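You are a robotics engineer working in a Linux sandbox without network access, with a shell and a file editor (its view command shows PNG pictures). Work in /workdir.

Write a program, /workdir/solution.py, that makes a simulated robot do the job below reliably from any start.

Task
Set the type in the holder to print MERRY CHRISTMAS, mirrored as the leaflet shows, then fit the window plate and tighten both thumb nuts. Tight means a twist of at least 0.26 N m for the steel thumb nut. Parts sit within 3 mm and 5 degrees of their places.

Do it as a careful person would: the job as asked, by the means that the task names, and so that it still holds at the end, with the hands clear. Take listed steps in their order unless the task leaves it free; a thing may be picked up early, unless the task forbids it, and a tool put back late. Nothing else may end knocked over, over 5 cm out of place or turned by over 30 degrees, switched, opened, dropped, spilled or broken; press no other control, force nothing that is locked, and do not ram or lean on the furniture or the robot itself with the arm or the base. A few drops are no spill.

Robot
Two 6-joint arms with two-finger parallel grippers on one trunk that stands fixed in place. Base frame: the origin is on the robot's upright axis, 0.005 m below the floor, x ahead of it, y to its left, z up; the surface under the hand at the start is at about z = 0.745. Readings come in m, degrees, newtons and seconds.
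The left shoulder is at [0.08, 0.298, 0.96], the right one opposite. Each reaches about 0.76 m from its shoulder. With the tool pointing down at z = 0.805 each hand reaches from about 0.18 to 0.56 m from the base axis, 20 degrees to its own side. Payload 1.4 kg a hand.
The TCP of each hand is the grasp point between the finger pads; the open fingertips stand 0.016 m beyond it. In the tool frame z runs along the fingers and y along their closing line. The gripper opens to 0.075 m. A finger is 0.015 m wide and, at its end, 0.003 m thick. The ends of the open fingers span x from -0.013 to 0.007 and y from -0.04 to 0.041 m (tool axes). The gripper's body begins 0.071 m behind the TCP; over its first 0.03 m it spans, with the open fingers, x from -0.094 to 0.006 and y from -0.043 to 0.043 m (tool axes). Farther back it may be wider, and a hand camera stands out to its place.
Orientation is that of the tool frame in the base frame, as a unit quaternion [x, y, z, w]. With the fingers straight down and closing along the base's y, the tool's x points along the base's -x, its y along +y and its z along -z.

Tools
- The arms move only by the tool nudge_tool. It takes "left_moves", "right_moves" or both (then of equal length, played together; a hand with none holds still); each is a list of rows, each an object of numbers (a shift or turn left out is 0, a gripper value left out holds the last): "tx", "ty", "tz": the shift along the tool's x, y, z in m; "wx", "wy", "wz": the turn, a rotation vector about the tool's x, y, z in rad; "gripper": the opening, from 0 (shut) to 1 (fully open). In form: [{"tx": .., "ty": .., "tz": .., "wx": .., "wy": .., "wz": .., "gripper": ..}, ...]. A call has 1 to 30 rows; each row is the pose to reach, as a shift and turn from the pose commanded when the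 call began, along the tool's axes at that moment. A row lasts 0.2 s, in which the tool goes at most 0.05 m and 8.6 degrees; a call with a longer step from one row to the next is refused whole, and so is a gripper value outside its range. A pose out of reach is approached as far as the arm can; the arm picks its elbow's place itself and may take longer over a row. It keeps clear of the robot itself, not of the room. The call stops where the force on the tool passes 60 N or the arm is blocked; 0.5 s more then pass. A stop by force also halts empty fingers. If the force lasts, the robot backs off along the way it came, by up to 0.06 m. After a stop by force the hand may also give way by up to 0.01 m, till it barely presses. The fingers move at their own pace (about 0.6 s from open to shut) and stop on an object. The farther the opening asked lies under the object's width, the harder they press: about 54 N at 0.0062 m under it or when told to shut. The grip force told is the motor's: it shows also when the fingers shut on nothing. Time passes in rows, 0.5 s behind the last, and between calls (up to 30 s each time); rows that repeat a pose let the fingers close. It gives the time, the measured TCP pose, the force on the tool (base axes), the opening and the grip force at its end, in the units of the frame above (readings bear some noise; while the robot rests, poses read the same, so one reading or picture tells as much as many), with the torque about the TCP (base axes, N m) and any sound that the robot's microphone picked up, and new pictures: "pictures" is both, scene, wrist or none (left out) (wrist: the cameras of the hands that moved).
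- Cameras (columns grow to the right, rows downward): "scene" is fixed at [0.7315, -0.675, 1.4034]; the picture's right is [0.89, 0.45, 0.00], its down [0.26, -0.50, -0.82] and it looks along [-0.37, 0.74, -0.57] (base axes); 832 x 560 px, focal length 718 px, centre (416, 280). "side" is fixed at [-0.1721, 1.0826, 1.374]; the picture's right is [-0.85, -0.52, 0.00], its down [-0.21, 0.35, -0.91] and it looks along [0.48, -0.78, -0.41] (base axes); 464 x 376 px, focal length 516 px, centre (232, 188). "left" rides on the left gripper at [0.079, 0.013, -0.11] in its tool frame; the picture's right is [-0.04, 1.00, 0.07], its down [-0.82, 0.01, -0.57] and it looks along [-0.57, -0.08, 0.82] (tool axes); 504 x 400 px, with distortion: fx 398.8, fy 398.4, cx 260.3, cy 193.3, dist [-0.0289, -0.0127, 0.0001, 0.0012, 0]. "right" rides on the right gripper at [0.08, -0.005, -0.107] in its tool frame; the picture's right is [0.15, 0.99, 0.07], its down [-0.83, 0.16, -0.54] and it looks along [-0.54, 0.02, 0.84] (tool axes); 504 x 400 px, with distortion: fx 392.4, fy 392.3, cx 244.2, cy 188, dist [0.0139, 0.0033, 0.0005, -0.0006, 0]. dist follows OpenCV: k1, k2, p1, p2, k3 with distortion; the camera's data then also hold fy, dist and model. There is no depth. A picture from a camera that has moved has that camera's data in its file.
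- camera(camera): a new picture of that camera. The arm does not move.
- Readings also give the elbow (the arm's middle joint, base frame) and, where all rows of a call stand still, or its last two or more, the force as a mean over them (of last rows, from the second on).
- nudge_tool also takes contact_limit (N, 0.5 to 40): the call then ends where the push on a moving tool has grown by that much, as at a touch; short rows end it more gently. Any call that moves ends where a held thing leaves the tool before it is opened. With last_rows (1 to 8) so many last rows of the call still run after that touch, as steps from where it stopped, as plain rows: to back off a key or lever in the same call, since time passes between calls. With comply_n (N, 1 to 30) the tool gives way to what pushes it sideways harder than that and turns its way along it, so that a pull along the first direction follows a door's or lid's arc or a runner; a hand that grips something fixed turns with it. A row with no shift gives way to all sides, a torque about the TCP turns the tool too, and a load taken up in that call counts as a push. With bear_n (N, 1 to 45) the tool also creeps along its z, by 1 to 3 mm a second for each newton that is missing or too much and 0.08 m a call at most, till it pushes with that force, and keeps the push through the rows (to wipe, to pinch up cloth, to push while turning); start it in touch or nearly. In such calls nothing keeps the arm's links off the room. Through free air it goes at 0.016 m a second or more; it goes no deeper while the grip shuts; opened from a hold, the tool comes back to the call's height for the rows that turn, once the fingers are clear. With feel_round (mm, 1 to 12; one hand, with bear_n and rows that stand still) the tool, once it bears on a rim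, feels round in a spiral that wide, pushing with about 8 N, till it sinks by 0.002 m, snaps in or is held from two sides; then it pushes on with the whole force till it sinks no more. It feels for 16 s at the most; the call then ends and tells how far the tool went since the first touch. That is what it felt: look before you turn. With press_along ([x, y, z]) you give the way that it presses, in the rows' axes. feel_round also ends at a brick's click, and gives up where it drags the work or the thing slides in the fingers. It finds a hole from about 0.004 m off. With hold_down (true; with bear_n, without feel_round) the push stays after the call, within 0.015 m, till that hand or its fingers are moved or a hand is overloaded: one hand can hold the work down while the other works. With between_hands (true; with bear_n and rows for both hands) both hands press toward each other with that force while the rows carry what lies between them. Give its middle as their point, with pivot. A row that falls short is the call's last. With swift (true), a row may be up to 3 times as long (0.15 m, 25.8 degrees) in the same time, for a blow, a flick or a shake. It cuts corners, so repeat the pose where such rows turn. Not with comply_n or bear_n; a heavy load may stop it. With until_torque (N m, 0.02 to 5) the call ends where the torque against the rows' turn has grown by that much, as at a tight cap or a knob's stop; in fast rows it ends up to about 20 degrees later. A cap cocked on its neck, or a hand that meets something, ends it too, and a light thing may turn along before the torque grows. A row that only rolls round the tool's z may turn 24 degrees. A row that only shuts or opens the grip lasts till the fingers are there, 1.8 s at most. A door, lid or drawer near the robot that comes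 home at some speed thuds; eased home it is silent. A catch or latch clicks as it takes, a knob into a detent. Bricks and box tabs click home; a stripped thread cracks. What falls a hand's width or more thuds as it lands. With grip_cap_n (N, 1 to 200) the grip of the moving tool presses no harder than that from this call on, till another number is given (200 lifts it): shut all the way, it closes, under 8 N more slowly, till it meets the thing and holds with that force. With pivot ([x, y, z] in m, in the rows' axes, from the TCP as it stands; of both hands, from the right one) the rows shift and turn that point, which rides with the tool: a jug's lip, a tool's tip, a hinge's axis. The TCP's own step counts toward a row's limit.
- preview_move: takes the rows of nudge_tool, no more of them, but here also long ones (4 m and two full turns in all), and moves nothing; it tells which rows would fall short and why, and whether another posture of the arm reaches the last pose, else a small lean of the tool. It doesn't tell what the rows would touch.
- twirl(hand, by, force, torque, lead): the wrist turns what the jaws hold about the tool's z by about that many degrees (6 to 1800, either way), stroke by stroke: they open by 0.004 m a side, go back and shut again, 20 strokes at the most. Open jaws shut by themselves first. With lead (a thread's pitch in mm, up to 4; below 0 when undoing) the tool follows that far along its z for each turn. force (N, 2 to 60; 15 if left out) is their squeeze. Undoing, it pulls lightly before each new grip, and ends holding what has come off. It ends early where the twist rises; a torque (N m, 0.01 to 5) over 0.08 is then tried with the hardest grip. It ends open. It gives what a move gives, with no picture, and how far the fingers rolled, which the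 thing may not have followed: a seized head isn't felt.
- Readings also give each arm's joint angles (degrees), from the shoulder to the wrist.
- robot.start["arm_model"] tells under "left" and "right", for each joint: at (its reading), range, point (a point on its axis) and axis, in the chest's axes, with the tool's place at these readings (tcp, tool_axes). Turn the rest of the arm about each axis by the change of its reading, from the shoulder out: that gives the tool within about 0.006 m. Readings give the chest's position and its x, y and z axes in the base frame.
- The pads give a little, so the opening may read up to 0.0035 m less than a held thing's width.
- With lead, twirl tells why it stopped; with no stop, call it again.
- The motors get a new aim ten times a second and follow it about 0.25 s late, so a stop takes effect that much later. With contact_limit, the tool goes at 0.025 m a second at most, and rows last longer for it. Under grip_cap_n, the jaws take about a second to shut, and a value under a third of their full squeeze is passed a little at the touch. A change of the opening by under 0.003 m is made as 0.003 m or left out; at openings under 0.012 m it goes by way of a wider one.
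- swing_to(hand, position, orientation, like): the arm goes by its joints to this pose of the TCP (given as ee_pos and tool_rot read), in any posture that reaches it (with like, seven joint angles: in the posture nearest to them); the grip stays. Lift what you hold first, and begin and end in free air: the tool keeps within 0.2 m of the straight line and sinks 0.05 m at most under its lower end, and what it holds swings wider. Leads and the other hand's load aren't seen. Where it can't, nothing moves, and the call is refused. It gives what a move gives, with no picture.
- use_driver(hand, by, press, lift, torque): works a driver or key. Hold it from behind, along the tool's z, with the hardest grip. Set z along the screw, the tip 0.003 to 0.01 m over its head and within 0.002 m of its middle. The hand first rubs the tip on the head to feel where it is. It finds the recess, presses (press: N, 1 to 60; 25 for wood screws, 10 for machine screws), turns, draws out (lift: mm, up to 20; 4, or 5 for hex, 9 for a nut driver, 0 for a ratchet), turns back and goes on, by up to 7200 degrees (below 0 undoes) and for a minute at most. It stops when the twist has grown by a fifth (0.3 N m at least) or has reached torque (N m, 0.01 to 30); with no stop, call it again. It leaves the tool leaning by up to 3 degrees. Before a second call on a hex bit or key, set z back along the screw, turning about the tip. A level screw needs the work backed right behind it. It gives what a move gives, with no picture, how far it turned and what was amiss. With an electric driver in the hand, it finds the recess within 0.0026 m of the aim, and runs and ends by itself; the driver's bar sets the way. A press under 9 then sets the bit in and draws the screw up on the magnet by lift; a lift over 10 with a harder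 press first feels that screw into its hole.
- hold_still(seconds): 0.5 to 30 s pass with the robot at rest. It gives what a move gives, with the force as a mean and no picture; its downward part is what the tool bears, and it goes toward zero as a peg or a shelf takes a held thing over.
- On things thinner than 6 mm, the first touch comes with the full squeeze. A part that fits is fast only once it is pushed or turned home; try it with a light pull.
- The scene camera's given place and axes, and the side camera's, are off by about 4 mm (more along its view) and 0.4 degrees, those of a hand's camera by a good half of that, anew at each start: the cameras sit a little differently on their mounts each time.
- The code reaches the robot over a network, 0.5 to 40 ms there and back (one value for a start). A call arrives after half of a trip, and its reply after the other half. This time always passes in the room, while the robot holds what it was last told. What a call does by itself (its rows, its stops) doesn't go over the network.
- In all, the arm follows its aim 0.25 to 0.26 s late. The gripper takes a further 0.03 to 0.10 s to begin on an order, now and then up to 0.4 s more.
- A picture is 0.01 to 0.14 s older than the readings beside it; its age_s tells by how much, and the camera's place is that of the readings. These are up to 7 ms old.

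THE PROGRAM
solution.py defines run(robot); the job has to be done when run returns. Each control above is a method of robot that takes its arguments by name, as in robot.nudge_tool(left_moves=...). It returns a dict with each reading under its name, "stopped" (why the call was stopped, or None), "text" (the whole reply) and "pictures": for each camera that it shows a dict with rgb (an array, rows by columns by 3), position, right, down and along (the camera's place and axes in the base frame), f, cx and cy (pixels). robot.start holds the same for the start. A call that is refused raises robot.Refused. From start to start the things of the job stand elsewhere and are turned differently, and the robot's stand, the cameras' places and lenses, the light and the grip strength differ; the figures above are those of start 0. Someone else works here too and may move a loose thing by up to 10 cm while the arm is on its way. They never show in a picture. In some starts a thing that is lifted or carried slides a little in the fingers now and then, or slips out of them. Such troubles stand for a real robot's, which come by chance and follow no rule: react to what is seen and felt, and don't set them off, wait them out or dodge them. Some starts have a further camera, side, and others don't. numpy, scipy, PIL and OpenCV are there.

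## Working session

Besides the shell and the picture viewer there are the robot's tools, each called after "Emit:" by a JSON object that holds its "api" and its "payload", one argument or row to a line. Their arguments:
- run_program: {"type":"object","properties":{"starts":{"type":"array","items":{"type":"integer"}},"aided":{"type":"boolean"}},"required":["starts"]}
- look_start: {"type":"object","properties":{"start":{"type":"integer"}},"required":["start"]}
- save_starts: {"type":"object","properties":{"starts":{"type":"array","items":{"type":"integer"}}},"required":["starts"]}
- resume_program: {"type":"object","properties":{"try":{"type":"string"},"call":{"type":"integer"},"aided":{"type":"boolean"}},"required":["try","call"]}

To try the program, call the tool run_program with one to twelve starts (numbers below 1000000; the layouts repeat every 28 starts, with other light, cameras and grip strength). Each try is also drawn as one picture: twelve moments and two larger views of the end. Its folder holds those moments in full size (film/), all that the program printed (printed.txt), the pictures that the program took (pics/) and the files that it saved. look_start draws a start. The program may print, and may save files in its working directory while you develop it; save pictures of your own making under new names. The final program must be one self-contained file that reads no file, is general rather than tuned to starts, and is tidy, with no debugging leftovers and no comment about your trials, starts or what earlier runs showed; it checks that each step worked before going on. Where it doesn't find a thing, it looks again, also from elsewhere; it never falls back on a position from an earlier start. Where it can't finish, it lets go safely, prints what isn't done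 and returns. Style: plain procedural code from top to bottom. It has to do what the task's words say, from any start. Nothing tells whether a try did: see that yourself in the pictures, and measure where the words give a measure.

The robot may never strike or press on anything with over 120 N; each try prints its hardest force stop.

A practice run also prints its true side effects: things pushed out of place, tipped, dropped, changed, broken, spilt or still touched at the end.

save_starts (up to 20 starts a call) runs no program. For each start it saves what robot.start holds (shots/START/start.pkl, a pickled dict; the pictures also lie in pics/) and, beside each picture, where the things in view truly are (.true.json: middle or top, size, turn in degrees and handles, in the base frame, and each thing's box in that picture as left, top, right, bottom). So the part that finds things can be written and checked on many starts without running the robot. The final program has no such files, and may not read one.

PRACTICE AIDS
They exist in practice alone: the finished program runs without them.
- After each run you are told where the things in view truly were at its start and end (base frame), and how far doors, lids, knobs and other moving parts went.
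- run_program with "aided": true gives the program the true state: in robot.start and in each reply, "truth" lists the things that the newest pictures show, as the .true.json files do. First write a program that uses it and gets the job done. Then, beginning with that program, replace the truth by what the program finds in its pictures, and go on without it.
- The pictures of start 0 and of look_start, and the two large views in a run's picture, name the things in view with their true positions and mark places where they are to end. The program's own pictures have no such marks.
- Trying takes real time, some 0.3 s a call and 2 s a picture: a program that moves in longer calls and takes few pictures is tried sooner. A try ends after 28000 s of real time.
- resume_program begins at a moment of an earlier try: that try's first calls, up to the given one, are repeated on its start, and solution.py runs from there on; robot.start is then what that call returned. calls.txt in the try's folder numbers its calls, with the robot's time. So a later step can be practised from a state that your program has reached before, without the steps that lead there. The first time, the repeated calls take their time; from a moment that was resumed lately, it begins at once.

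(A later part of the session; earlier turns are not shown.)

```bash
cd /workdir; cat src/i_plan.py src/j_handle.py
```

```text
# ---------------------------------------------------------------- choosing grips and places

def leaflet_room(points):
    """How far points are from the leaflet, which leans away behind the mat."""
    along, across, up = np.moveaxis(apply(inv(world["mat"]), points), -1, 0)
    left, right, foot = world["leaflet"]
    before = (foot - across) * np.sin(68 * DEG) + (up + MAT_TOP - TABLE_TOP) * np.cos(68 * DEG)
    return np.max([before, left - along, along - right], axis=0)


def clearance(points, ignored=()):
    """How near (up to 0.02 m) the points come to the leaflet or to a thing that is not ignored."""
    room, points = min(leaflet_room(points).min(), 0.02), points[points[:, 2] < MAT_TOP + 0.07]
    for thing in world["things"]:
        near = points[norm(points - middle_of(thing), axis=1) < thing["shape"]["radius"] + 0.02]
        if len(near) and not any(thing is other for other in ignored):
            room = min(room, box_distances(near, thing).min())
    return room


def hand_room(hand, pose, width, ignored=()):
    """The hand's clearance at a pose. The fingers' ends may come down to the floor, the rest of it nearly."""
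    points = hand_places(hand, pose, width)
    upper = points[norm(points - apply(pose, TIP), axis=1) > 0.06]
    height = (upper[:, 2] - floor_at(upper)).min()
    return min(clearance(points, ignored), height + 0.006) if height > -0.002 else -1


def strain(hand, poses):
    """How awkward tool poses are for the arm: 0 when easy, infinite when out of reach or too near the robot."""
    q, room = readings_for(hand, poses, 1)
    cost = np.maximum(1 - room / (15 * DEG), 0) + np.maximum(-q[..., 2] - 40 * DEG, 0) + (q[..., 5] / (150 * DEG)) ** 2
    body = body_room(hand, q)
    free = (room > 1.5 * DEG) & (body > 0.008) & (poses[..., 1, 3] * SIDE[hand] > -0.2)
    return np.where(free, cost + np.maximum(1 - body / 0.04, 0), np.inf)


def grip_pose(point, closing, pitch, twist=0.0):
    """The tool pose that closes along a direction with the fingers' ends 4 mm beyond a point."""
    ahead = np.cross(closing, UP)
    ahead = ahead / norm(ahead)
    return pose_of(point, np.c_[ahead, closing, np.cross(ahead, closing)]) @ tool_pose((0, 0, 0), twist, pitch) \
        @ shift(0, 0, 0.004 - TIP[2])


def is_lying(block):
    return block["pose"][2, 2] < 0.7


def distance_out(thing):
    """How far a thing is from the upright through the nearer shoulder."""
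    return min(norm((middle_of(thing) - SHOULDER[hand])[:2]) for hand in HANDS)


def carrying_grips(thing):
    """Ways to take a block or nut: tool pose, the thing's width between the pads, and a cost.

    Far out the fingers go well past the thing, so as not to squeeze it away. At the very end of the reach they
    lean as far as the camera lets them, stop short, or close on a slant."""
    pose, unit, nut, grips = thing["pose"], world["unit"], thing["kind"] == "nut", []
    leans = [(pitch * DEG, 0, 0) for pitch in range(-50, 51, 5)]
    if distance_out(thing) > 0.65:
        shorts, slants = ((-0.003, 0), [0]) if nut else ((-0.003, 0, 0.003, 0.006), (0, -16 * DEG, 16 * DEG))
        leans += itertools.product(np.array([46, 49, 52, 54, 56, 57]) * DEG, shorts, slants)
    if nut:
        ways = [(spin(2, yaw * DEG)[:3, 1], 0, 2 * NUT_RADIUS) for yaw in range(0, 360, 6)]
    else:
        ways = [(side * pose[:3, axis], twist * DEG, width + 13 * abs(np.sin(twist * DEG)))
                for axis, width in ((0, 17), (1, 24 if is_lying(thing) else 18.8)) if abs(pose[2, axis]) < 0.6
                for side in (1, -1) for twist in range(-48, 49, 12)]
        ways += [(side * pose[:3, 2], twist * DEG, 33) for side in (1, -1) for twist in range(-42, 43, 12) if is_lying(thing)]
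    for pitch, short, slant in leans:
        if nut:
            point, back = apply(pose, (0, 0, 0.0055 + 0.004 * abs(np.sin(pitch)))), short - 0.003 * np.sin(pitch)
        else:
            up, back = (0, 1.6 * short) if is_lying(thing) else (max(short, 0), short)
            point = apply(pose, (0, 0, 16 * unit)) + [0, 0, 0.002 + up]
        for closing, twist, width in ways:
            ahead, askew = np.cross(closing, UP), abs(closing @ (pose[:3, 2] if nut else UP))
            grips.append((shift(*-back * ahead) @ grip_pose(point, turn(ahead * slant) @ closing, pitch, twist),
                          (width + 5 * abs(slant)) * unit,
                          0.7 * abs(pitch) + 6 * abs(twist) + 3 * askew + 500 * short + 9 * abs(slant)))
    return grips


def setting_grips(block):
    """Grips on the upper part of a block's front and back; the fingers lean so that they flare alike to both sides."""
    pose, unit = block["pose"], world["unit"]
    return [(pose @ grip_pose((-side * 0.0013, 0, 24.5 * unit), (0, side, 0), pitch * DEG), 18.8 * unit, abs(pitch - 20) / 8)
            for side in (1, -1) for pitch in (20, 15, 25)]


def squared(hold):
    """How a block sits in the hand once the pads have centred it and turned it parallel to themselves."""
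    axis = np.abs(hold[1, :3]).argmax()
    normal = hold[:3, axis] * np.sign(hold[1, axis])
    hinge = np.cross(normal, (0, 1, 0))
    axes = turn(hinge * np.arccos(min(normal[1], 1)) / (norm(hinge) + 1e-9)) @ hold[:3, :3]
    middle = np.array([0, 0, 14 * world["unit"]])
    return pose_of(apply(hold, middle) * [1, 0, 1] - axes @ middle, axes)


def failures_at(pose):
    """How often a grip like this one has failed."""
    return sum(norm((failed - pose)[:3, 3]) < 0.02 and norm((failed - pose)[:3, :3]) < 0.3 for failed in world["failed"])


def reachable_grips(grips, hands):
    """Those of the grips that a hand can get to, the best first: cost, hand, tool pose and width."""
    options = []
    for hand in hands if grips else ():
        for (pose, width, cost), awkward in zip(grips, strain(hand, np.array([one[0] for one in grips]))):
            if np.isfinite(awkward):
                options.append((cost + awkward + 2 * failures_at(pose), hand, pose, width))
    return sorted(options, key=lambda option: option[0])


def plan_move(thing, grips, goals, costs=0.0, hands=HANDS, ignored=()):
    """The best of the grips with which a hand can bring the thing to one of the goal poses, or None."""
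    best, ignored, effort = {"cost": np.inf}, [thing, *ignored], 0
    for cost, hand, pose, width in reachable_grips(grips, hands) if len(goals) else ():
        if cost >= best["cost"] or effort > 40:
            break
        room = hand_room(hand, pose, width + GAPE, ignored)
        cost += max(0.008 - room, 0) * 500
        if room < -0.002 or cost >= best["cost"]:
            continue
        hold = inv(pose) @ thing["pose"]
        tools = goals @ inv(squared(hold) if thing["kind"] == "block" else hold)
        total, effort = cost + costs + strain(hand, tools) + 4 * np.maximum(tools[:, 2, 2] + 0.72, 0), effort + 1
        total[lowest(hand, tools, width + GAPE) < floor_at(goals[:, :3, 3]) - 0.003] = np.inf
        for k in np.argsort(total)[:60]:
            if total[k] < best["cost"] and hand_room(hand, tools[k], width + GAPE, ignored + seated_things()) > 0.004:
                best = {"hand": hand, "grip": inv(hold), "width": width, "cost": total[k], "goal": goals[k]}
    return best if "goal" in best else None


def free_spots(thing, count=10):
    """Level places with room around them, in easy reach of a hand, and a cost for each."""
    grid = level_grid((0.26, -0.5), (0.52, 0.501), 0, 0.02).reshape(-1, 3)
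    grid[:, 2] = floor_at(grid)
    across = apply(inv(world["mat"]), grid)[:, 1]
    grid = grid[(np.abs(off_mat(grid)) > 0.026) & (across > -world["mat size"][1] - 0.17) & in_work_area(grid)]
    others = [other for other in world["things"] + world["reserved"] if other is not thing]
    room = np.min([box_distances(grid + [0, 0, 0.008], other) for other in others], axis=0)
    spots, costs = [], []
    for hand in HANDS:
        radius = norm((grid - SHOULDER[hand])[:, :2], axis=1)
        cost = np.maximum(0.07 - room, 0) * 60 + np.maximum(np.abs(radius - 0.33) - 0.07, 0) * 8 + 100 * (room < 0.035)
        for _ in range(count):
            spots.append(grid[cost.argmin()])
            costs.append(cost.min())
            cost[norm(grid - spots[-1], axis=1) < 0.05] = np.inf
    return np.array(spots), np.array(costs)


def spot_poses(thing, attitude):
    """Poses of a thing on the free spots, in an attitude that is turned any way about the upright; and their costs."""
    spots, costs = free_spots(thing)
    turned = [resting(thing["shape"], spin(2, yaw * DEG) @ attitude, np.zeros(3), 0) for yaw in range(0, 360, 20)]
    return (shift(*spots.T)[:, None] @ np.array(turned)).reshape(-1, 4, 4), np.repeat(costs, len(turned))


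def handy_poses(thing, attitude, grips):
    """Those poses on free spots at which a hand can use its one of the grips; and their costs."""
    poses, costs = spot_poses(thing, attitude)
    ease = np.full(len(poses), np.inf)
    for hand, (pose, width, _) in grips:
        tools = poses @ inv(thing["pose"]) @ pose
        for k, cost in enumerate(strain(hand, tools)):
            if cost < ease[k] and hand_room(hand, tools[k], width + GAPE, [thing]) > 0.006:
                ease[k] = cost
    costs = costs + 2 * ease
    return poses[costs < 50], costs[costs < 50]


# ---------------------------------------------------------------- taking and putting down

# One picture of a nut tells neither how far away it is nor how it is turned.
NUT_SPREAD = (0.003, 0.003, 0.0002, 0.002, 0.002, 0.002)


def sight_axes(view, thing):
    """Axes whose z runs from the camera to a thing."""
    line = middle_of(thing) - view["pose"][:3, 3]
    across = np.cross(line, view["pose"][:3, 1])
    axes = np.c_[across, np.cross(line, across), line]
    return axes / norm(axes, axis=0)


def refit(view, thing, spread, reach, axes=np.eye(3), turns=(np.eye(4),)):
    """Find a thing in one view near where it should be. Gives its merit and pose."""
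    shape = nut_outline(view, thing) if thing["kind"] == "nut" else whole_shape(thing)
    pose, covers = thing["pose"], covers_for(thing)
    sparse = dict(shape, edges=shape["edges"][::1 + len(shape["edges"]) // 400])
    shifts, trials = square_shifts(reach, 0.001) @ sight_axes(view, thing).T, []
    for start in shift(*middle_of(thing)) @ turns @ shift(*-middle_of(thing)) @ pose:
        start = shift(*shifts[merits([view], sparse, start, shifts, covers).argmax()]) @ start
        found = fit([view], shape, start, spread, (4, 2.5, 1.5), covers, axes, pose)[0]
        trials.append((merit([view], shape, found, covers), found))
    return max(trials, key=lambda trial: trial[0])


def glide(hand, goal, pace=0.008, width=None):
    """Move in a straight line, by so much in a row."""
    start = tool(hand)
    step = offset(goal, start)
    rows = 2 + int(norm(step * np.repeat((1, 0.12), 3)) / pace)
    shares = np.sin(np.linspace(0, np.pi / 2, rows + 1)[1:]) ** 1.5
    path = readings_for(hand, np.array([displaced(start, step * share) for share in shares]))[0]
    return follow(hand, np.clip(path, *JOINT_RANGE), width)


def above(pose, height):
    return shift(0, 0, height) @ pose


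def held_pose(hand):
    return tool(hand) @ arms[hand]["hold"]


def see_held(hand):
    """Measure how the held thing sits in the hand. Gives the view, or None if the thing is not made out.

    It counts as having turned between the pads only if that fits clearly better."""
    arm, thing, pose = arms[hand], arms[hand]["held"], tool(hand)
    if not thing:
        return None
    view, thing["pose"] = look(hand), held_pose(hand)
    nut, step = thing["kind"] == "nut", (8 if thing["kind"] == "block" else 2) * DEG
    score, found = refit(view, thing, NUT_SPREAD if nut else (0.003, 0.002, 0.003, 0.02, 0.03, 0.02), 0.01, pose[:3, :3])
    for steps in () if nut else ((0, -1, 1), (-2, 2, -3.5, 3.5)):
        turns = [pose_of(np.zeros(3), turn(pose[:3, 1] * count * step)) for count in steps]
        turned = refit(view, thing, (0.003, 0.002, 0.003, 0.02, 0.1 * steps[-1], 0.02), 0.01, pose[:3, :3], turns)
        score, found = turned if turned[0] > score + 0.05 else (score, found)
        if score > 0.42:
            break
    dbg("  held", score, offset(inv(pose) @ found, arm["hold"]) / np.repeat((MM, DEG), 3))
    if score < (0.25 if thing["kind"] == "plate" else 0.33):
        return None
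    thing["pose"], arm["hold"] = found, inv(pose) @ found
    return view


def relocate(thing, pose):
    """Note a thing's new pose; what sits in the holder goes with it."""
    thing["pose"] = pose
    for other in seated_things() if thing is world["holder"] else ():
        other["pose"] = pose @ other["seat"]


def confirm(view, thing, reach=0.01, level=False):
    """Tell whether the view shows a resting thing about where it should be, and note where exactly.

    level: its height and tilt are known already."""
    small = thing["kind"] in ("block", "nut")
    spread = np.array((0.003, 0.003, 0.002, 0.02, 0.02, 0.1) if small else (0.005, 0.005, 0.001, 0.005, 0.005, 0.05))
    spread[2:5] *= 0.01 if level else 1
    if thing["kind"] == "nut":
        score, pose = refit(view, thing, NUT_SPREAD, reach, sight_axes(view, thing))
    else:
        score, pose = refit(view, thing, spread, reach, turns=spin(2, np.array([0, -1, 1]) * (8 if small else 2) * DEG))
    dbg("  confirm", thing["kind"], score, offset(pose, thing["pose"]) / np.repeat((MM, DEG), 3))
    least = {"block": 0.38, "nut": 0.34}.get(thing["kind"], 0.3)
    seen = score > least and not (thing["sign"] and proof(view, dict(thing, pose=pose)) < -0.85)
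    if seen:
        relocate(thing, pose)
    return seen


def straddle(hand, thing, pose):
    """A stretched arm strays sideways: look at the thing between the open fingers, and bring it midway."""
    view = look(hand)
    score, seen = refit(view, thing, NUT_SPREAD, 0.008, sight_axes(view, thing))
    aside = (seen - thing["pose"])[:3, 3] @ pose[:3, 1]
    dbg("  centre", score, aside / MM)
    if score > 0.38 and abs(aside) > 0.0025:
        thing["pose"] = shift(*aside * pose[:3, 1]) @ thing["pose"]
        steer(hand, pose @ shift(0, aside), (0.0015, 0.0017, 4 * DEG, 3 * DEG), tries=2, touching=True)


def close_on(thing, plan, force=25):
    """Grip a thing as planned, after a last look at it. Tells whether that worked; if not, the hand is clear again."""
    hand, arm = plan["hand"], arms[plan["hand"]]
    travel(hand, above(thing["pose"] @ plan["grip"], 0.04), FULL_OPENING)
    if not confirm(look(hand), thing):
        world["failed"].append(thing["pose"] @ plan["grip"])
        return False
    flat = thing["kind"] == "plate" and thing["pose"][2, 3] < MAT_TOP + 0.005
    pose, slack = above(thing["pose"] @ plan["grip"], 0.002 * flat), np.array([0.001, 0.0014, 2 * DEG, 1.5 * DEG])
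    glide(hand, above(pose, 0.024), width=plan["width"] + GAPE)
    glide(hand, pose)
    if not steer(hand, pose, slack, tries=2):
        steer(hand, pose, slack * (2, 1.2, 2, 2), tries=3, touching=True)
    if flat:
        press(hand, 2.5)
    far = thing["kind"] in ("block", "nut") and distance_out(thing) > 0.65
    if far:
        straddle(hand, thing, pose)
    hold = inv(tool(hand)) @ thing["pose"]
    arm["hold"] = squared(hold) if thing["kind"] == "block" else hold
    if far:
        grip(hand, 0, 6)
    width = grip(hand, 0, force)
    dbg("  gripped", width / MM, plan["width"] / MM)
    if 0.3 * plan["width"] < width < plan["width"] + 0.002:
        return True
    world["failed"].append(pose)
    let_go(hand, max(GAPE, plan["width"] + GAPE - width))
    return False


def let_go(hand, gape=GAPE):
    pose, arms[hand]["held"] = tool(hand), None
    grip(hand, arms[hand]["width"] + gape)
    glide(hand, above(pose, 0.045), 0.012)


def take(thing, plan):
    """Pick a thing up as planned. Tells whether the hand then holds it."""
    hand = plan["hand"]
    dbg("TAKE", thing["kind"], thing["sign"], middle_of(thing) / MM, hand, plan["cost"], "to", plan["goal"][:3, 3] / MM, "lean", np.arccos(-(thing["pose"] @ plan["grip"])[2, 2].clip(-1, 1)) / DEG)
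    work_with(hand)
    if not close_on(thing, plan, 200 if thing["kind"] == "plate" else 25):
        return False
    arms[hand]["held"] = thing
    glide(hand, above(tool(hand), 0.045), 0.012)
    if not arms[hand]["held"]:
        world["failed"].append(thing["pose"] @ plan["grip"])
    return bool(arms[hand]["held"])


def carry(hand, goal):
    """Carry the held thing to a pose in the air. Tells whether it is still in the hand."""
    thing = arms[hand]["held"]
    if thing:
        travel(hand, goal @ inv(arms[hand]["hold"]))
        thing["pose"] = held_pose(hand)
    return bool(arms[hand]["held"])


def put_down(hand, goal):
    """Set the held thing down. Tells whether it is then seen there."""
    thing = arms[hand]["held"]
    if not carry(hand, above(goal, 0.03)):
        return False
    see_held(hand)
    glide(hand, above(goal, -0.001) @ inv(arms[hand]["hold"]), 0.006)
    let_go(hand)
    if goal[2, 2] > 0.9 or thing["kind"] == "nut":
        foot = apply(goal, thing["shape"]["corners"])[:, 2].min()
        goal = shift(*goal[:2, 3], foot) @ spin(2, heading(goal))
    thing["pose"] = goal
    return confirm(look(hand), thing)


def over_holder(hand):
    """The held thing's pose in the holder's frame."""
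    return inv(world["holder"]["pose"]) @ held_pose(hand)


def tool_for(hand, seat):
    """The tool pose that gives the held thing this pose in the holder's frame."""
    return world["holder"]["pose"] @ seat @ inv(arms[hand]["hold"])


def line_up(hand, seat, slack, point=(0, 0, 0), **options):
    """Steer the held thing to a pose in the holder's frame; the slack holds for a point of the thing."""
    return steer(hand, tool_for(hand, seat), slack, apply(arms[hand]["hold"], point), **options)


def sinks(hand, seat, point=(0, 0, 0)):
    """Lower the held thing gently to a pose in the holder's frame. Tells whether its point gets that low."""
    glide(hand, tool_for(hand, seat), 0.003)
    miss = apply(over_holder(hand), point) - apply(seat, point)
    dbg("  sinks", miss / MM)
    return miss[2] < 0.0023 and bool(arms[hand]["held"])


def rise_to(hand, height, point=(0, 0, 0)):
    """Lift the held thing straight up till its point is so high above the holder."""
    glide(hand, above(tool(hand), height - apply(over_holder(hand), point)[2]), 0.006)
```

```bash
cd /workdir; cat src/g_recognise.py
```

```text
# ---------------------------------------------------------------- recognising things

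def visible(view, points):
    """Which points on the table are in a view, and behind neither the hand nor the robot's pedestal."""
    lines = view["pose"][:3, 3] - points
    share = np.minimum((0.88 - points[..., 2]) / lines[..., 2], 1)
    return (sample(view["free"], project(view, points)) > 0.99) & (points[..., 0] + share * lines[..., 0] > 0.162)


def shows(view, place, size=0.014):
    return visible(view, place + CORNERS * size).all()


def best_views(views, place, count):
    def quality(view):
        line = view["pose"][:3, 3] - place
        return line[2] / norm(line) ** 2.5 * (1 if shows(view, place) else 0.3)
    return sorted((view for view in views if shows(view, place, 0.004)), key=quality)[::-1][:count]


def evened(rows):
    rows = rows - rows.mean(-1, keepdims=True)
    return rows / (norm(rows, axis=-1, keepdims=True) + 1e-6)


DISC = np.hypot(*np.mgrid[-8:9, -8:9]) < 8.6


@functools.cache
def face_patterns():
    """Every type face at every turn of 6 degrees, one pixel to the unit, rows along x."""
    names, patterns = list(itertools.product(FACES, np.arange(0, 360, 6) * DEG)), []
    soft = {sign: cv2.GaussianBlur(np.float32(ink(sign)), (0, 0), 8) for sign in FACES}
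    for sign, yaw in names:
        patterns.append(-sample(soft[sign], apply(spin(2, -yaw), level_grid((-8, -8), (9, 9), 0, 1.0)[DISC])[:, :2] * 10 + 100))
    return names, evened(np.array(patterns))


def read_face(view, frame, reach):
    """The type face that fits best near the origin of a frame, in its xy plane: likeness, sign and block pose."""
    unit, (names, patterns) = world["unit"], face_patterns()
    size = round(reach / unit) + 8
    grid = level_grid((-size, -size), (size + 1, size + 1), 0, 1.0) * unit
    windows = sliding_window_view(sample(view["rgb"], project(view, apply(frame, grid)))[..., 0], DISC.shape)[..., DISC]
    contrast = np.minimum(windows.std(-1) / (0.13 * windows.mean(-1) + 1), 1)
    likeness = (evened(windows) * contrast[..., None]).reshape(-1, DISC.sum()) @ patterns.T
    where, which = np.unravel_index(likeness.argmax(), likeness.shape)
    (x, y, _), (sign, yaw) = grid[8:-8, 8:-8].reshape(-1, 3)[where], names[which]
    return likeness.max(), sign, frame @ shift(x, y, -FACE_HEIGHT * unit) @ spin(2, yaw)


def proof(view, block):
    """How clearly (up to 1) the view shows a type face where the block's should be; below 0 if it is not that face."""
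    likeness, sign, pose = read_face(view, block["pose"] @ shift(0, 0, FACE_HEIGHT * world["unit"]), 0.002)
    right = sign == block["sign"] and (sign in "HIS*" or pose[:3, 0] @ block["pose"][:3, 0] > 0.9)
    return likeness if right else -likeness


def right_way_round(views, block):
    """An H or an S looks nearly the same when turned round; a finer look at its face tells which way it stands."""
    points = apply(block["pose"], level_grid((-13, -14), (13, 14), FACE_HEIGHT, 0.2) * world["unit"])
    faces = [np.float32(sample(view["rgb"], project(view, points))[..., 0]) for view in views]
    pattern = -cv2.GaussianBlur(np.float32(ink(block["sign"])), (0, 0), 7).T[34:167:2, 20:181:2]
    likeness = [sum(cv2.matchTemplate(face, way, cv2.TM_CCOEFF_NORMED).max() ** 4 for face in faces)
                for way in (pattern, cv2.flip(pattern, -1))]
    return dict(block, pose=block["pose"] @ spin(2, np.pi * np.argmax(likeness)))


def search_outline(views, shape, poses, reach, step=MM):
    """Try each pose at all level shifts within reach. Gives (merit, best shifted pose) for each, the best first."""
    centre, reach, rim = apply(poses[0], shape["middle"]), round(reach / step), round((shape["radius"] + 0.024) / step)
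    grid = centre + level_grid([-reach - rim] * 2, [reach + rim + 1] * 2, 0, 1.0) * step
    angles = np.arange(12) * 15 * DEG
    totals, counts = np.zeros((len(poses), 2 * reach + 1, 2 * reach + 1)), np.full(len(poses), 15)
    for view in views:
        eye, pixels = view["pose"][:3, 3], project(view, grid)
        maps = edge_merit(view, pixels, np.c_[np.cos(angles), np.sin(angles)][:, None, None], False)
        windows = sliding_window_view(maps, totals.shape[1:], axis=(1, 2))
        for k, pose in enumerate(poses):
            points, _, normals = edge_pixels(view, in_sight(view, shape, pose), pose)
            level = eye + (points - eye) * ((centre[2] - eye[2]) / (points[:, 2:] - eye[2]))
            row, column = np.clip(np.round((level - centre)[:, :2] / step).astype(int) + rim, 0, 2 * rim).T
            direction = np.round(np.arctan2(normals[:, 1], normals[:, 0]) / angles[1]).astype(int) % 12
            totals[k] += cv2.dilate(windows[direction, row, column].sum(0), np.ones((3, 3)))
            counts[k] += len(points)
    shifts = square_shifts(reach * step, step)
    found = [(total.max() / count, shift(*shifts[cv2.blur(total, (3, 3)).argmax()]) @ pose)
             for total, count, pose in zip(totals, counts, poses)]
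    return sorted(found, key=lambda one: -one[0])


def refine(views, thing, tilt=0.003, covers=()):
    """Fit a thing that rests on the table in several views, which may disagree by a few millimetres."""
    shape, pose, shifts = thing["shape"], thing["pose"], square_shifts(0.003, 0.00075)
    for reaches in ((3, 2), (2, 1.5)):
        own = np.array([shifts[merits([view], shape, pose, shifts, covers).argmax()] for view in views])
        pose, shifts = shift(*own.mean(0)) @ pose, square_shifts(0.0006, 0.0003)
        views = [dict(view, pose=shift(*own.mean(0) - move) @ view["pose"]) for view, move in zip(views, own)]
        pose = fit(views, shape, pose, (0.005, 0.005, 0.0002 + tilt / 100, tilt, tilt, 0.1), reaches, covers)[0]
    return dict(thing, pose=pose, merit=merit(views, shape, pose, covers))


def is_over_holder(place):
    return np.all(np.abs(apply(inv(world["holder"]["pose"]), place)[:2]) < np.array([132, 44]) * world["unit"])


def slopes_at(place):
    """The ways a thing may rest at a place, as turn and floor height: level or, at an edge, leaning."""
    def leaning(toward, angles, floor):
        return [(pose_of(np.zeros(3), turn(np.cross(UP, toward) * angle * DEG)), floor) for angle in angles]

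    ways, holder = [(np.eye(4), floor_at(place))], world["holder"]["pose"]
    if abs(off_mat(place)) < 0.028 or leaflet_room(place) < 0.04:
        outward = (off_mat(place + MM * np.eye(3)) - off_mat(place)) / MM
        ways = [(np.eye(4), MAT_TOP)] + leaning(outward, (0, 22, 42), TABLE_TOP)
    if is_over_holder(place):
        ways += [(np.eye(4), holder[2, 3])] + leaning(holder[:3, 1], (0, 16, -16), holder[2, 3] - POCKET_DEPTH * world["unit"])
    return ways


def oddness(thing):
    """How unlikely a thing's pose is, for leaning, for being sunk in the mat or for hanging beside it."""
    lean, beyond = 1 - np.abs(thing["pose"][2, :3]).max(), off_mat(middle_of(thing))
    on_mat = apply(thing["pose"], thing["shape"]["corners"])[:, 2].min() > MAT_TOP - 0.004
    return 0.25 * lean + 12 * np.clip(beyond if on_mat else 0.009 * (lean < 0.02) - beyond, 0, 0.008)


def standing_block(views, place, reach):
    """The standing or leaning block that is best borne out near a place (or None), and whether it is beyond doubt."""
    guesses = []
    for slope, floor in slopes_at(place):
        top = floor + world["unit"] * (FACE_HEIGHT if slope[2, 2] == 1 else 31)
        readings = [read_face(view, shift(place[0], place[1], top) @ slope, reach) for view in views]
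        for sign in {sign for likeness, sign, _ in readings if likeness > 0.74}:
            likeness, _, pose = max((reading for reading in readings if reading[1] == sign), key=lambda one: one[0])
            for yaw in np.arange(3 if sign == "*" else 1) * 60 * DEG:
                block = refine(views, thing_of("block", pose @ spin(2, yaw), sign), 0.003 if slope[2, 2] == 1 else 0.1)
                guesses.append((block["merit"] + likeness + 0.1 * (sign == "*") - oddness(block) / 2, block))
    score, block = max((guess for guess in guesses if is_new(views, guess[1])), key=lambda one: one[0], default=(0, None))
    block = right_way_round(views, block) if block and block["sign"] in "HS" else block
    dbg("   standing", score, block and (block["sign"], round(block["merit"], 2)))
    return block if score > 1.2 else None, score > 1.44


def best_resting(views, kind, lies, place, reach):
    """The thing of a kind that is best borne out near a place, lying in one of the given ways."""
    shape, slopes = thing_of(kind, None)["shape"], slopes_at(place)
    poses = [resting(shape, slope @ lie, place, floor) for slope, floor in slopes for lie in lies]
    guesses = [refine(views, thing_of(kind, pose), 0.1 if len(slopes) > 1 else 0.003)
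               for _, pose in search_outline(views, shape, poses, reach)[:2 + len(slopes)]]
    return max(guesses, key=lambda thing: thing["merit"] - oddness(thing))


def failures_near(place):
    return sum(norm(failed[:2, 3] - place[:2]) < 0.04 for failed in world["failed"])


def identify(views, place, reach):
    """The block or nut that close views show near a place, or None. Where grips have failed, it has to show better."""
    least = 0.4 + 0.03 * min(failures_near(place), 4)
    nut = best_resting(views, "nut", [np.eye(4)], place, reach)
    dbg("   nut", nut["merit"])
    if not open_slots():
        return nut if nut["merit"] > least + 0.05 and is_new(views, nut) else None
    block, sure = standing_block(views, place, reach)
    if sure:
        return block
    if nut["merit"] > 0.65 and is_new(views, nut):
        return nut
    yaws = spin(2, np.arange(0, 360, 12) * DEG)
    guesses = [best_resting(views, "block", lies, place, reach)
               for lies in (yaws[:15], yaws @ spin(1, 90 * DEG), yaws @ spin(0, 98 * DEG))]
    dbg("   lying", np.array([guess["merit"] for guess in guesses]))
    guesses.append(dict(nut, merit=nut["merit"] - 0.1))
    if block:
        guesses[0] = dict(block, merit=max(block["merit"], guesses[0]["merit"]) + 0.03)
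    return max((one for one in guesses if one["merit"] > least and is_new(views, one)),
               key=lambda one: one["merit"], default=None)


def overhead(views, grid, picture_of, share):
    """For each grid point, the value that this share of the views that show it stay under."""
    layers = []
    for view in views:
        lines = view["pose"][:3, 3] - grid
        good = visible(view, grid) & (norm(lines, axis=-1) < 1.9 * lines[..., 2])
        layers.append(np.where(good, sample(picture_of(view), project(view, grid)), np.inf))
    layers = np.sort(layers, axis=0)
    rank = (share * (np.isfinite(layers).sum(0) - 1)).astype(int)
    return np.nan_to_num(np.take_along_axis(layers, rank[None], 0)[0], posinf=np.nan)


def largest_oblong(mask, grid):
    """Pose (x along the long side, toward the robot's right) and half size of the largest patch of a mask."""
    outlines = cv2.findContours(cv2.morphologyEx(np.uint8(mask), cv2.MORPH_OPEN, np.ones((3, 3))),
                                cv2.RETR_EXTERNAL, cv2.CHAIN_APPROX_NONE)[0]
    if not outlines:
        raise Unfinished("the mat was not found")
    column, row = max(outlines, key=cv2.contourArea)[:, 0].T
    (x, y), size, angle = cv2.minAreaRect(np.float32(grid[row, column, :2] / MM))
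    yaw = wrap((angle + 90 * (size[0] > size[1])) * DEG, np.pi) - np.pi / 2
    return shift(x * MM, y * MM, grid[0, 0, 2]) @ spin(2, yaw), np.sort(size)[::-1] * MM / 2 + 0.002


def mat_coloured(views, grid):
    tint = overhead(views, grid, lambda view: redness(view["rgb"]), 0.5)
    green, other = np.nanpercentile(tint, (10, 70))
    return tint < 0.6 * green + 0.4 * other


def find_mat(views):
    grid = level_grid((0.2, -0.65), (0.9, 0.65), MAT_TOP, 0.003)
    world["mat"], world["mat size"] = largest_oblong(mat_coloured(views, grid), grid)


def find_leaflet(views):
    """The ends and the foot of the white leaflet behind the mat, in the mat's frame."""
    strip = level_grid((-0.44, 0.016), (0.44, 0.07), TABLE_TOP - MAT_TOP, 0.002) + [0, world["mat size"][1], 0]
    points = apply(world["mat"], strip)
    blue = np.nan_to_num(overhead(views, points, lambda view: view["rgb"][..., 2], 0.5))
    foot = (blue[:, 3:] - blue[:, :-3]).sum(0).argmax()
    pale = overhead(views, points, lambda view: np.float32(view["rgb"][..., 2] / (view["rgb"][..., 0] + 5.0)), 0.5)
    profile = np.nan_to_num(pale, nan=np.nanmedian(pale))[:, foot + 2:foot + 18].mean(1)
    rise = np.convolve(np.pad(profile, 10, "edge"), np.repeat((1, -1), 10), "valid")
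    spans = [(a, b) for a, b in itertools.combinations(range(len(strip)), 2) if 180 < b - a < 250]
    left, right = max(spans, key=lambda span: rise[span[0]] - rise[span[1]])
    world["leaflet"] = (strip[left, 0, 0], strip[right - 1, 0, 0], strip[0, foot, 1])


def find_plate(views):
    """The dark plate, lying on its battens or anywhere else."""
    unit, grid = world["unit"], level_grid((0.15, -0.55), (0.85, 0.55), MAT_TOP + 0.01, 0.004)
    light = overhead(views, grid, lambda view: view["rgb"].max(2) / np.median(view["rgb"][:150].max(2)), 0.5)
    dark = np.float32((light < 0.6) & ~mat_coloured(views, grid) & in_work_area(grid))
    patch, shape, spots = level_grid((-0.16, -0.16), (0.161, 0.161), 0, 0.004), plate_shape(unit), []
    for yaw in np.arange(0, 180, 4) * DEG:
        x, y, _ = np.abs(apply(spin(2, -yaw), patch)).transpose(2, 0, 1) / unit
        inside, ring = (x < 98) & (y < 40) | (x < 134) & (y < 17), (x < 160) & (y < 65)
        score = cv2.filter2D(dark, -1, inside / inside.sum() - ring / ring.sum()) * (grid[..., 0] > 0.25)
        spots.append((score.max(), shift(*grid.reshape(-1, 3)[score.argmax()]) @ spin(2, yaw)))
    guess = max(spots, key=lambda spot: spot[0])[1]
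    views = sorted(views, key=lambda view: -len(in_sight(view, shape, guess)) / norm((view["pose"] - guess)[:3, 3]) ** 2)[:6]
    spread = (0.01, 0.01, 0.008, 0.05, 0.05, 0.1)
    poses = [fit(views, shape, above(guess, up) @ spin(2, yaw), spread, (14, 10, 6, 4, 3, 2))[0]
             for yaw in (0, np.pi) for up in (-0.014, 0, 0.02, 0.033)]
    plates = [dict(thing_of("plate", pose), merit=merit(views, shape, pose)) for pose in poses]
    return max(plates, key=lambda plate: plate["merit"])


def in_work_area(points, margin=0.17):
    """Which points lie on the mat or within a margin round it, and not at the leaflet or the robot."""
    along, across, _ = np.moveaxis(apply(inv(world["mat"]), points), -1, 0)
    half_length, half_depth = world["mat size"]
    left, right, foot = world["leaflet"]
    return (np.abs(along) < half_length + margin) & (across > -half_depth - margin - 0.05) & (points[..., 0] > 0.16) \
        & (across < np.where((along > left - 0.02) & (along < right + 0.02), foot - 0.02, half_depth + 0.1))


def clutter(view):
    """Where a picture has edges of several directions close together; the mat's fine lines do not count."""
    red = cv2.morphologyEx(np.float32(view["rgb"][..., 0]), cv2.MORPH_OPEN, np.ones((4, 4)))
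    red = np.log(cv2.GaussianBlur(red, (0, 0), 1) + 40)
    du, dv = cv2.Sobel(red, -1, 1, 0) / 8, cv2.Sobel(red, -1, 0, 1) / 8
    size = np.hypot(du, dv) + 1e-6
    weight = np.clip(size / 0.01 - 0.7, 0, 2) * view["free"] / size ** 2
    uu, uv, vv = (cv2.GaussianBlur(a * b * weight, (0, 0), 7) for a, b in ((du, du), (du, dv), (dv, dv)))
    return (uu + vv) / 2 - np.hypot((uu - vv) / 2, uv)


def box_distances(points, thing):
    """How far points are from a thing (below 0: inside it)."""
    local, nearest = apply(inv(thing["pose"]), points), np.inf
    for low, high in thing["shape"]["boxes"]:
        beyond = np.maximum(low - local, local - high)
        nearest = np.minimum(nearest, norm(np.maximum(beyond, 0), axis=-1) + np.minimum(beyond.max(-1), 0))
    return nearest


def is_new(views, thing):
    """Whether a thing is neither inside nor mostly behind a known one, nor a part of the white leaflet.

    A nut has to show its dark hole."""
    middle = middle_of(thing)
    hidden = sum(shows(view, middle, 0) and not shows(past_things(view), middle, 0) for view in views)
    if any(box_distances(middle, other) < 0.006 for other in world["things"]) or hidden > 1 and not is_over_holder(middle):
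        return False
    if thing["kind"] == "nut":
        hole = dict(thing["shape"], edges=thing["shape"]["edges"][thing["shape"]["edges"][:, 8] > 0])
        shown = max(merits([view], hole, thing["pose"], square_shifts(0.004, 0.0005)).max() for view in views)
        return leaflet_room(middle) > 0.004 and shown > 0.68
    colours = [sample(view["rgb"], project(view, middle + CORNERS * 0.004)) for view in views]
    white = sum(np.mean(rgb[:, 2] > 0.79 * rgb[:, 0]) for rgb in colours) > len(views) / 2
    return leaflet_room(middle) > (0.035 if white else 0.002)


def past_things(view):
    """The view without the parts in which known things are."""
    free = view["free"].copy()
    for thing in world["things"]:
        if apply(inv(view["pose"]), middle_of(thing))[2] > 0.05:
            blot(free, project(view, apply(thing["pose"], thing["shape"]["corners"])))
    return dict(view, free=free)


def unexplained_places(views, low, high):
    """Places between two corners where something small lies that is not among the known things, the likeliest first.

    Those far from the mat count only once something has been missed."""
    grid = level_grid(low, high, MAT_TOP + 0.012, 0.004)
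    busy = np.nan_to_num(overhead([past_things(view) for view in views], grid, clutter, 0.3))
    busy = cv2.GaussianBlur(busy * in_work_area(grid, 0.17 + 0.15 * world["searches"]), (0, 0), 1.5)
    peaks = (busy > 0.07) & (busy == cv2.dilate(busy, np.ones((9, 9))))
    dbg("  busy", np.sort(busy[peaks])[::-1])
    return grid[peaks][np.argsort(-busy[peaks] * (1 + in_work_area(grid[peaks])))]
```

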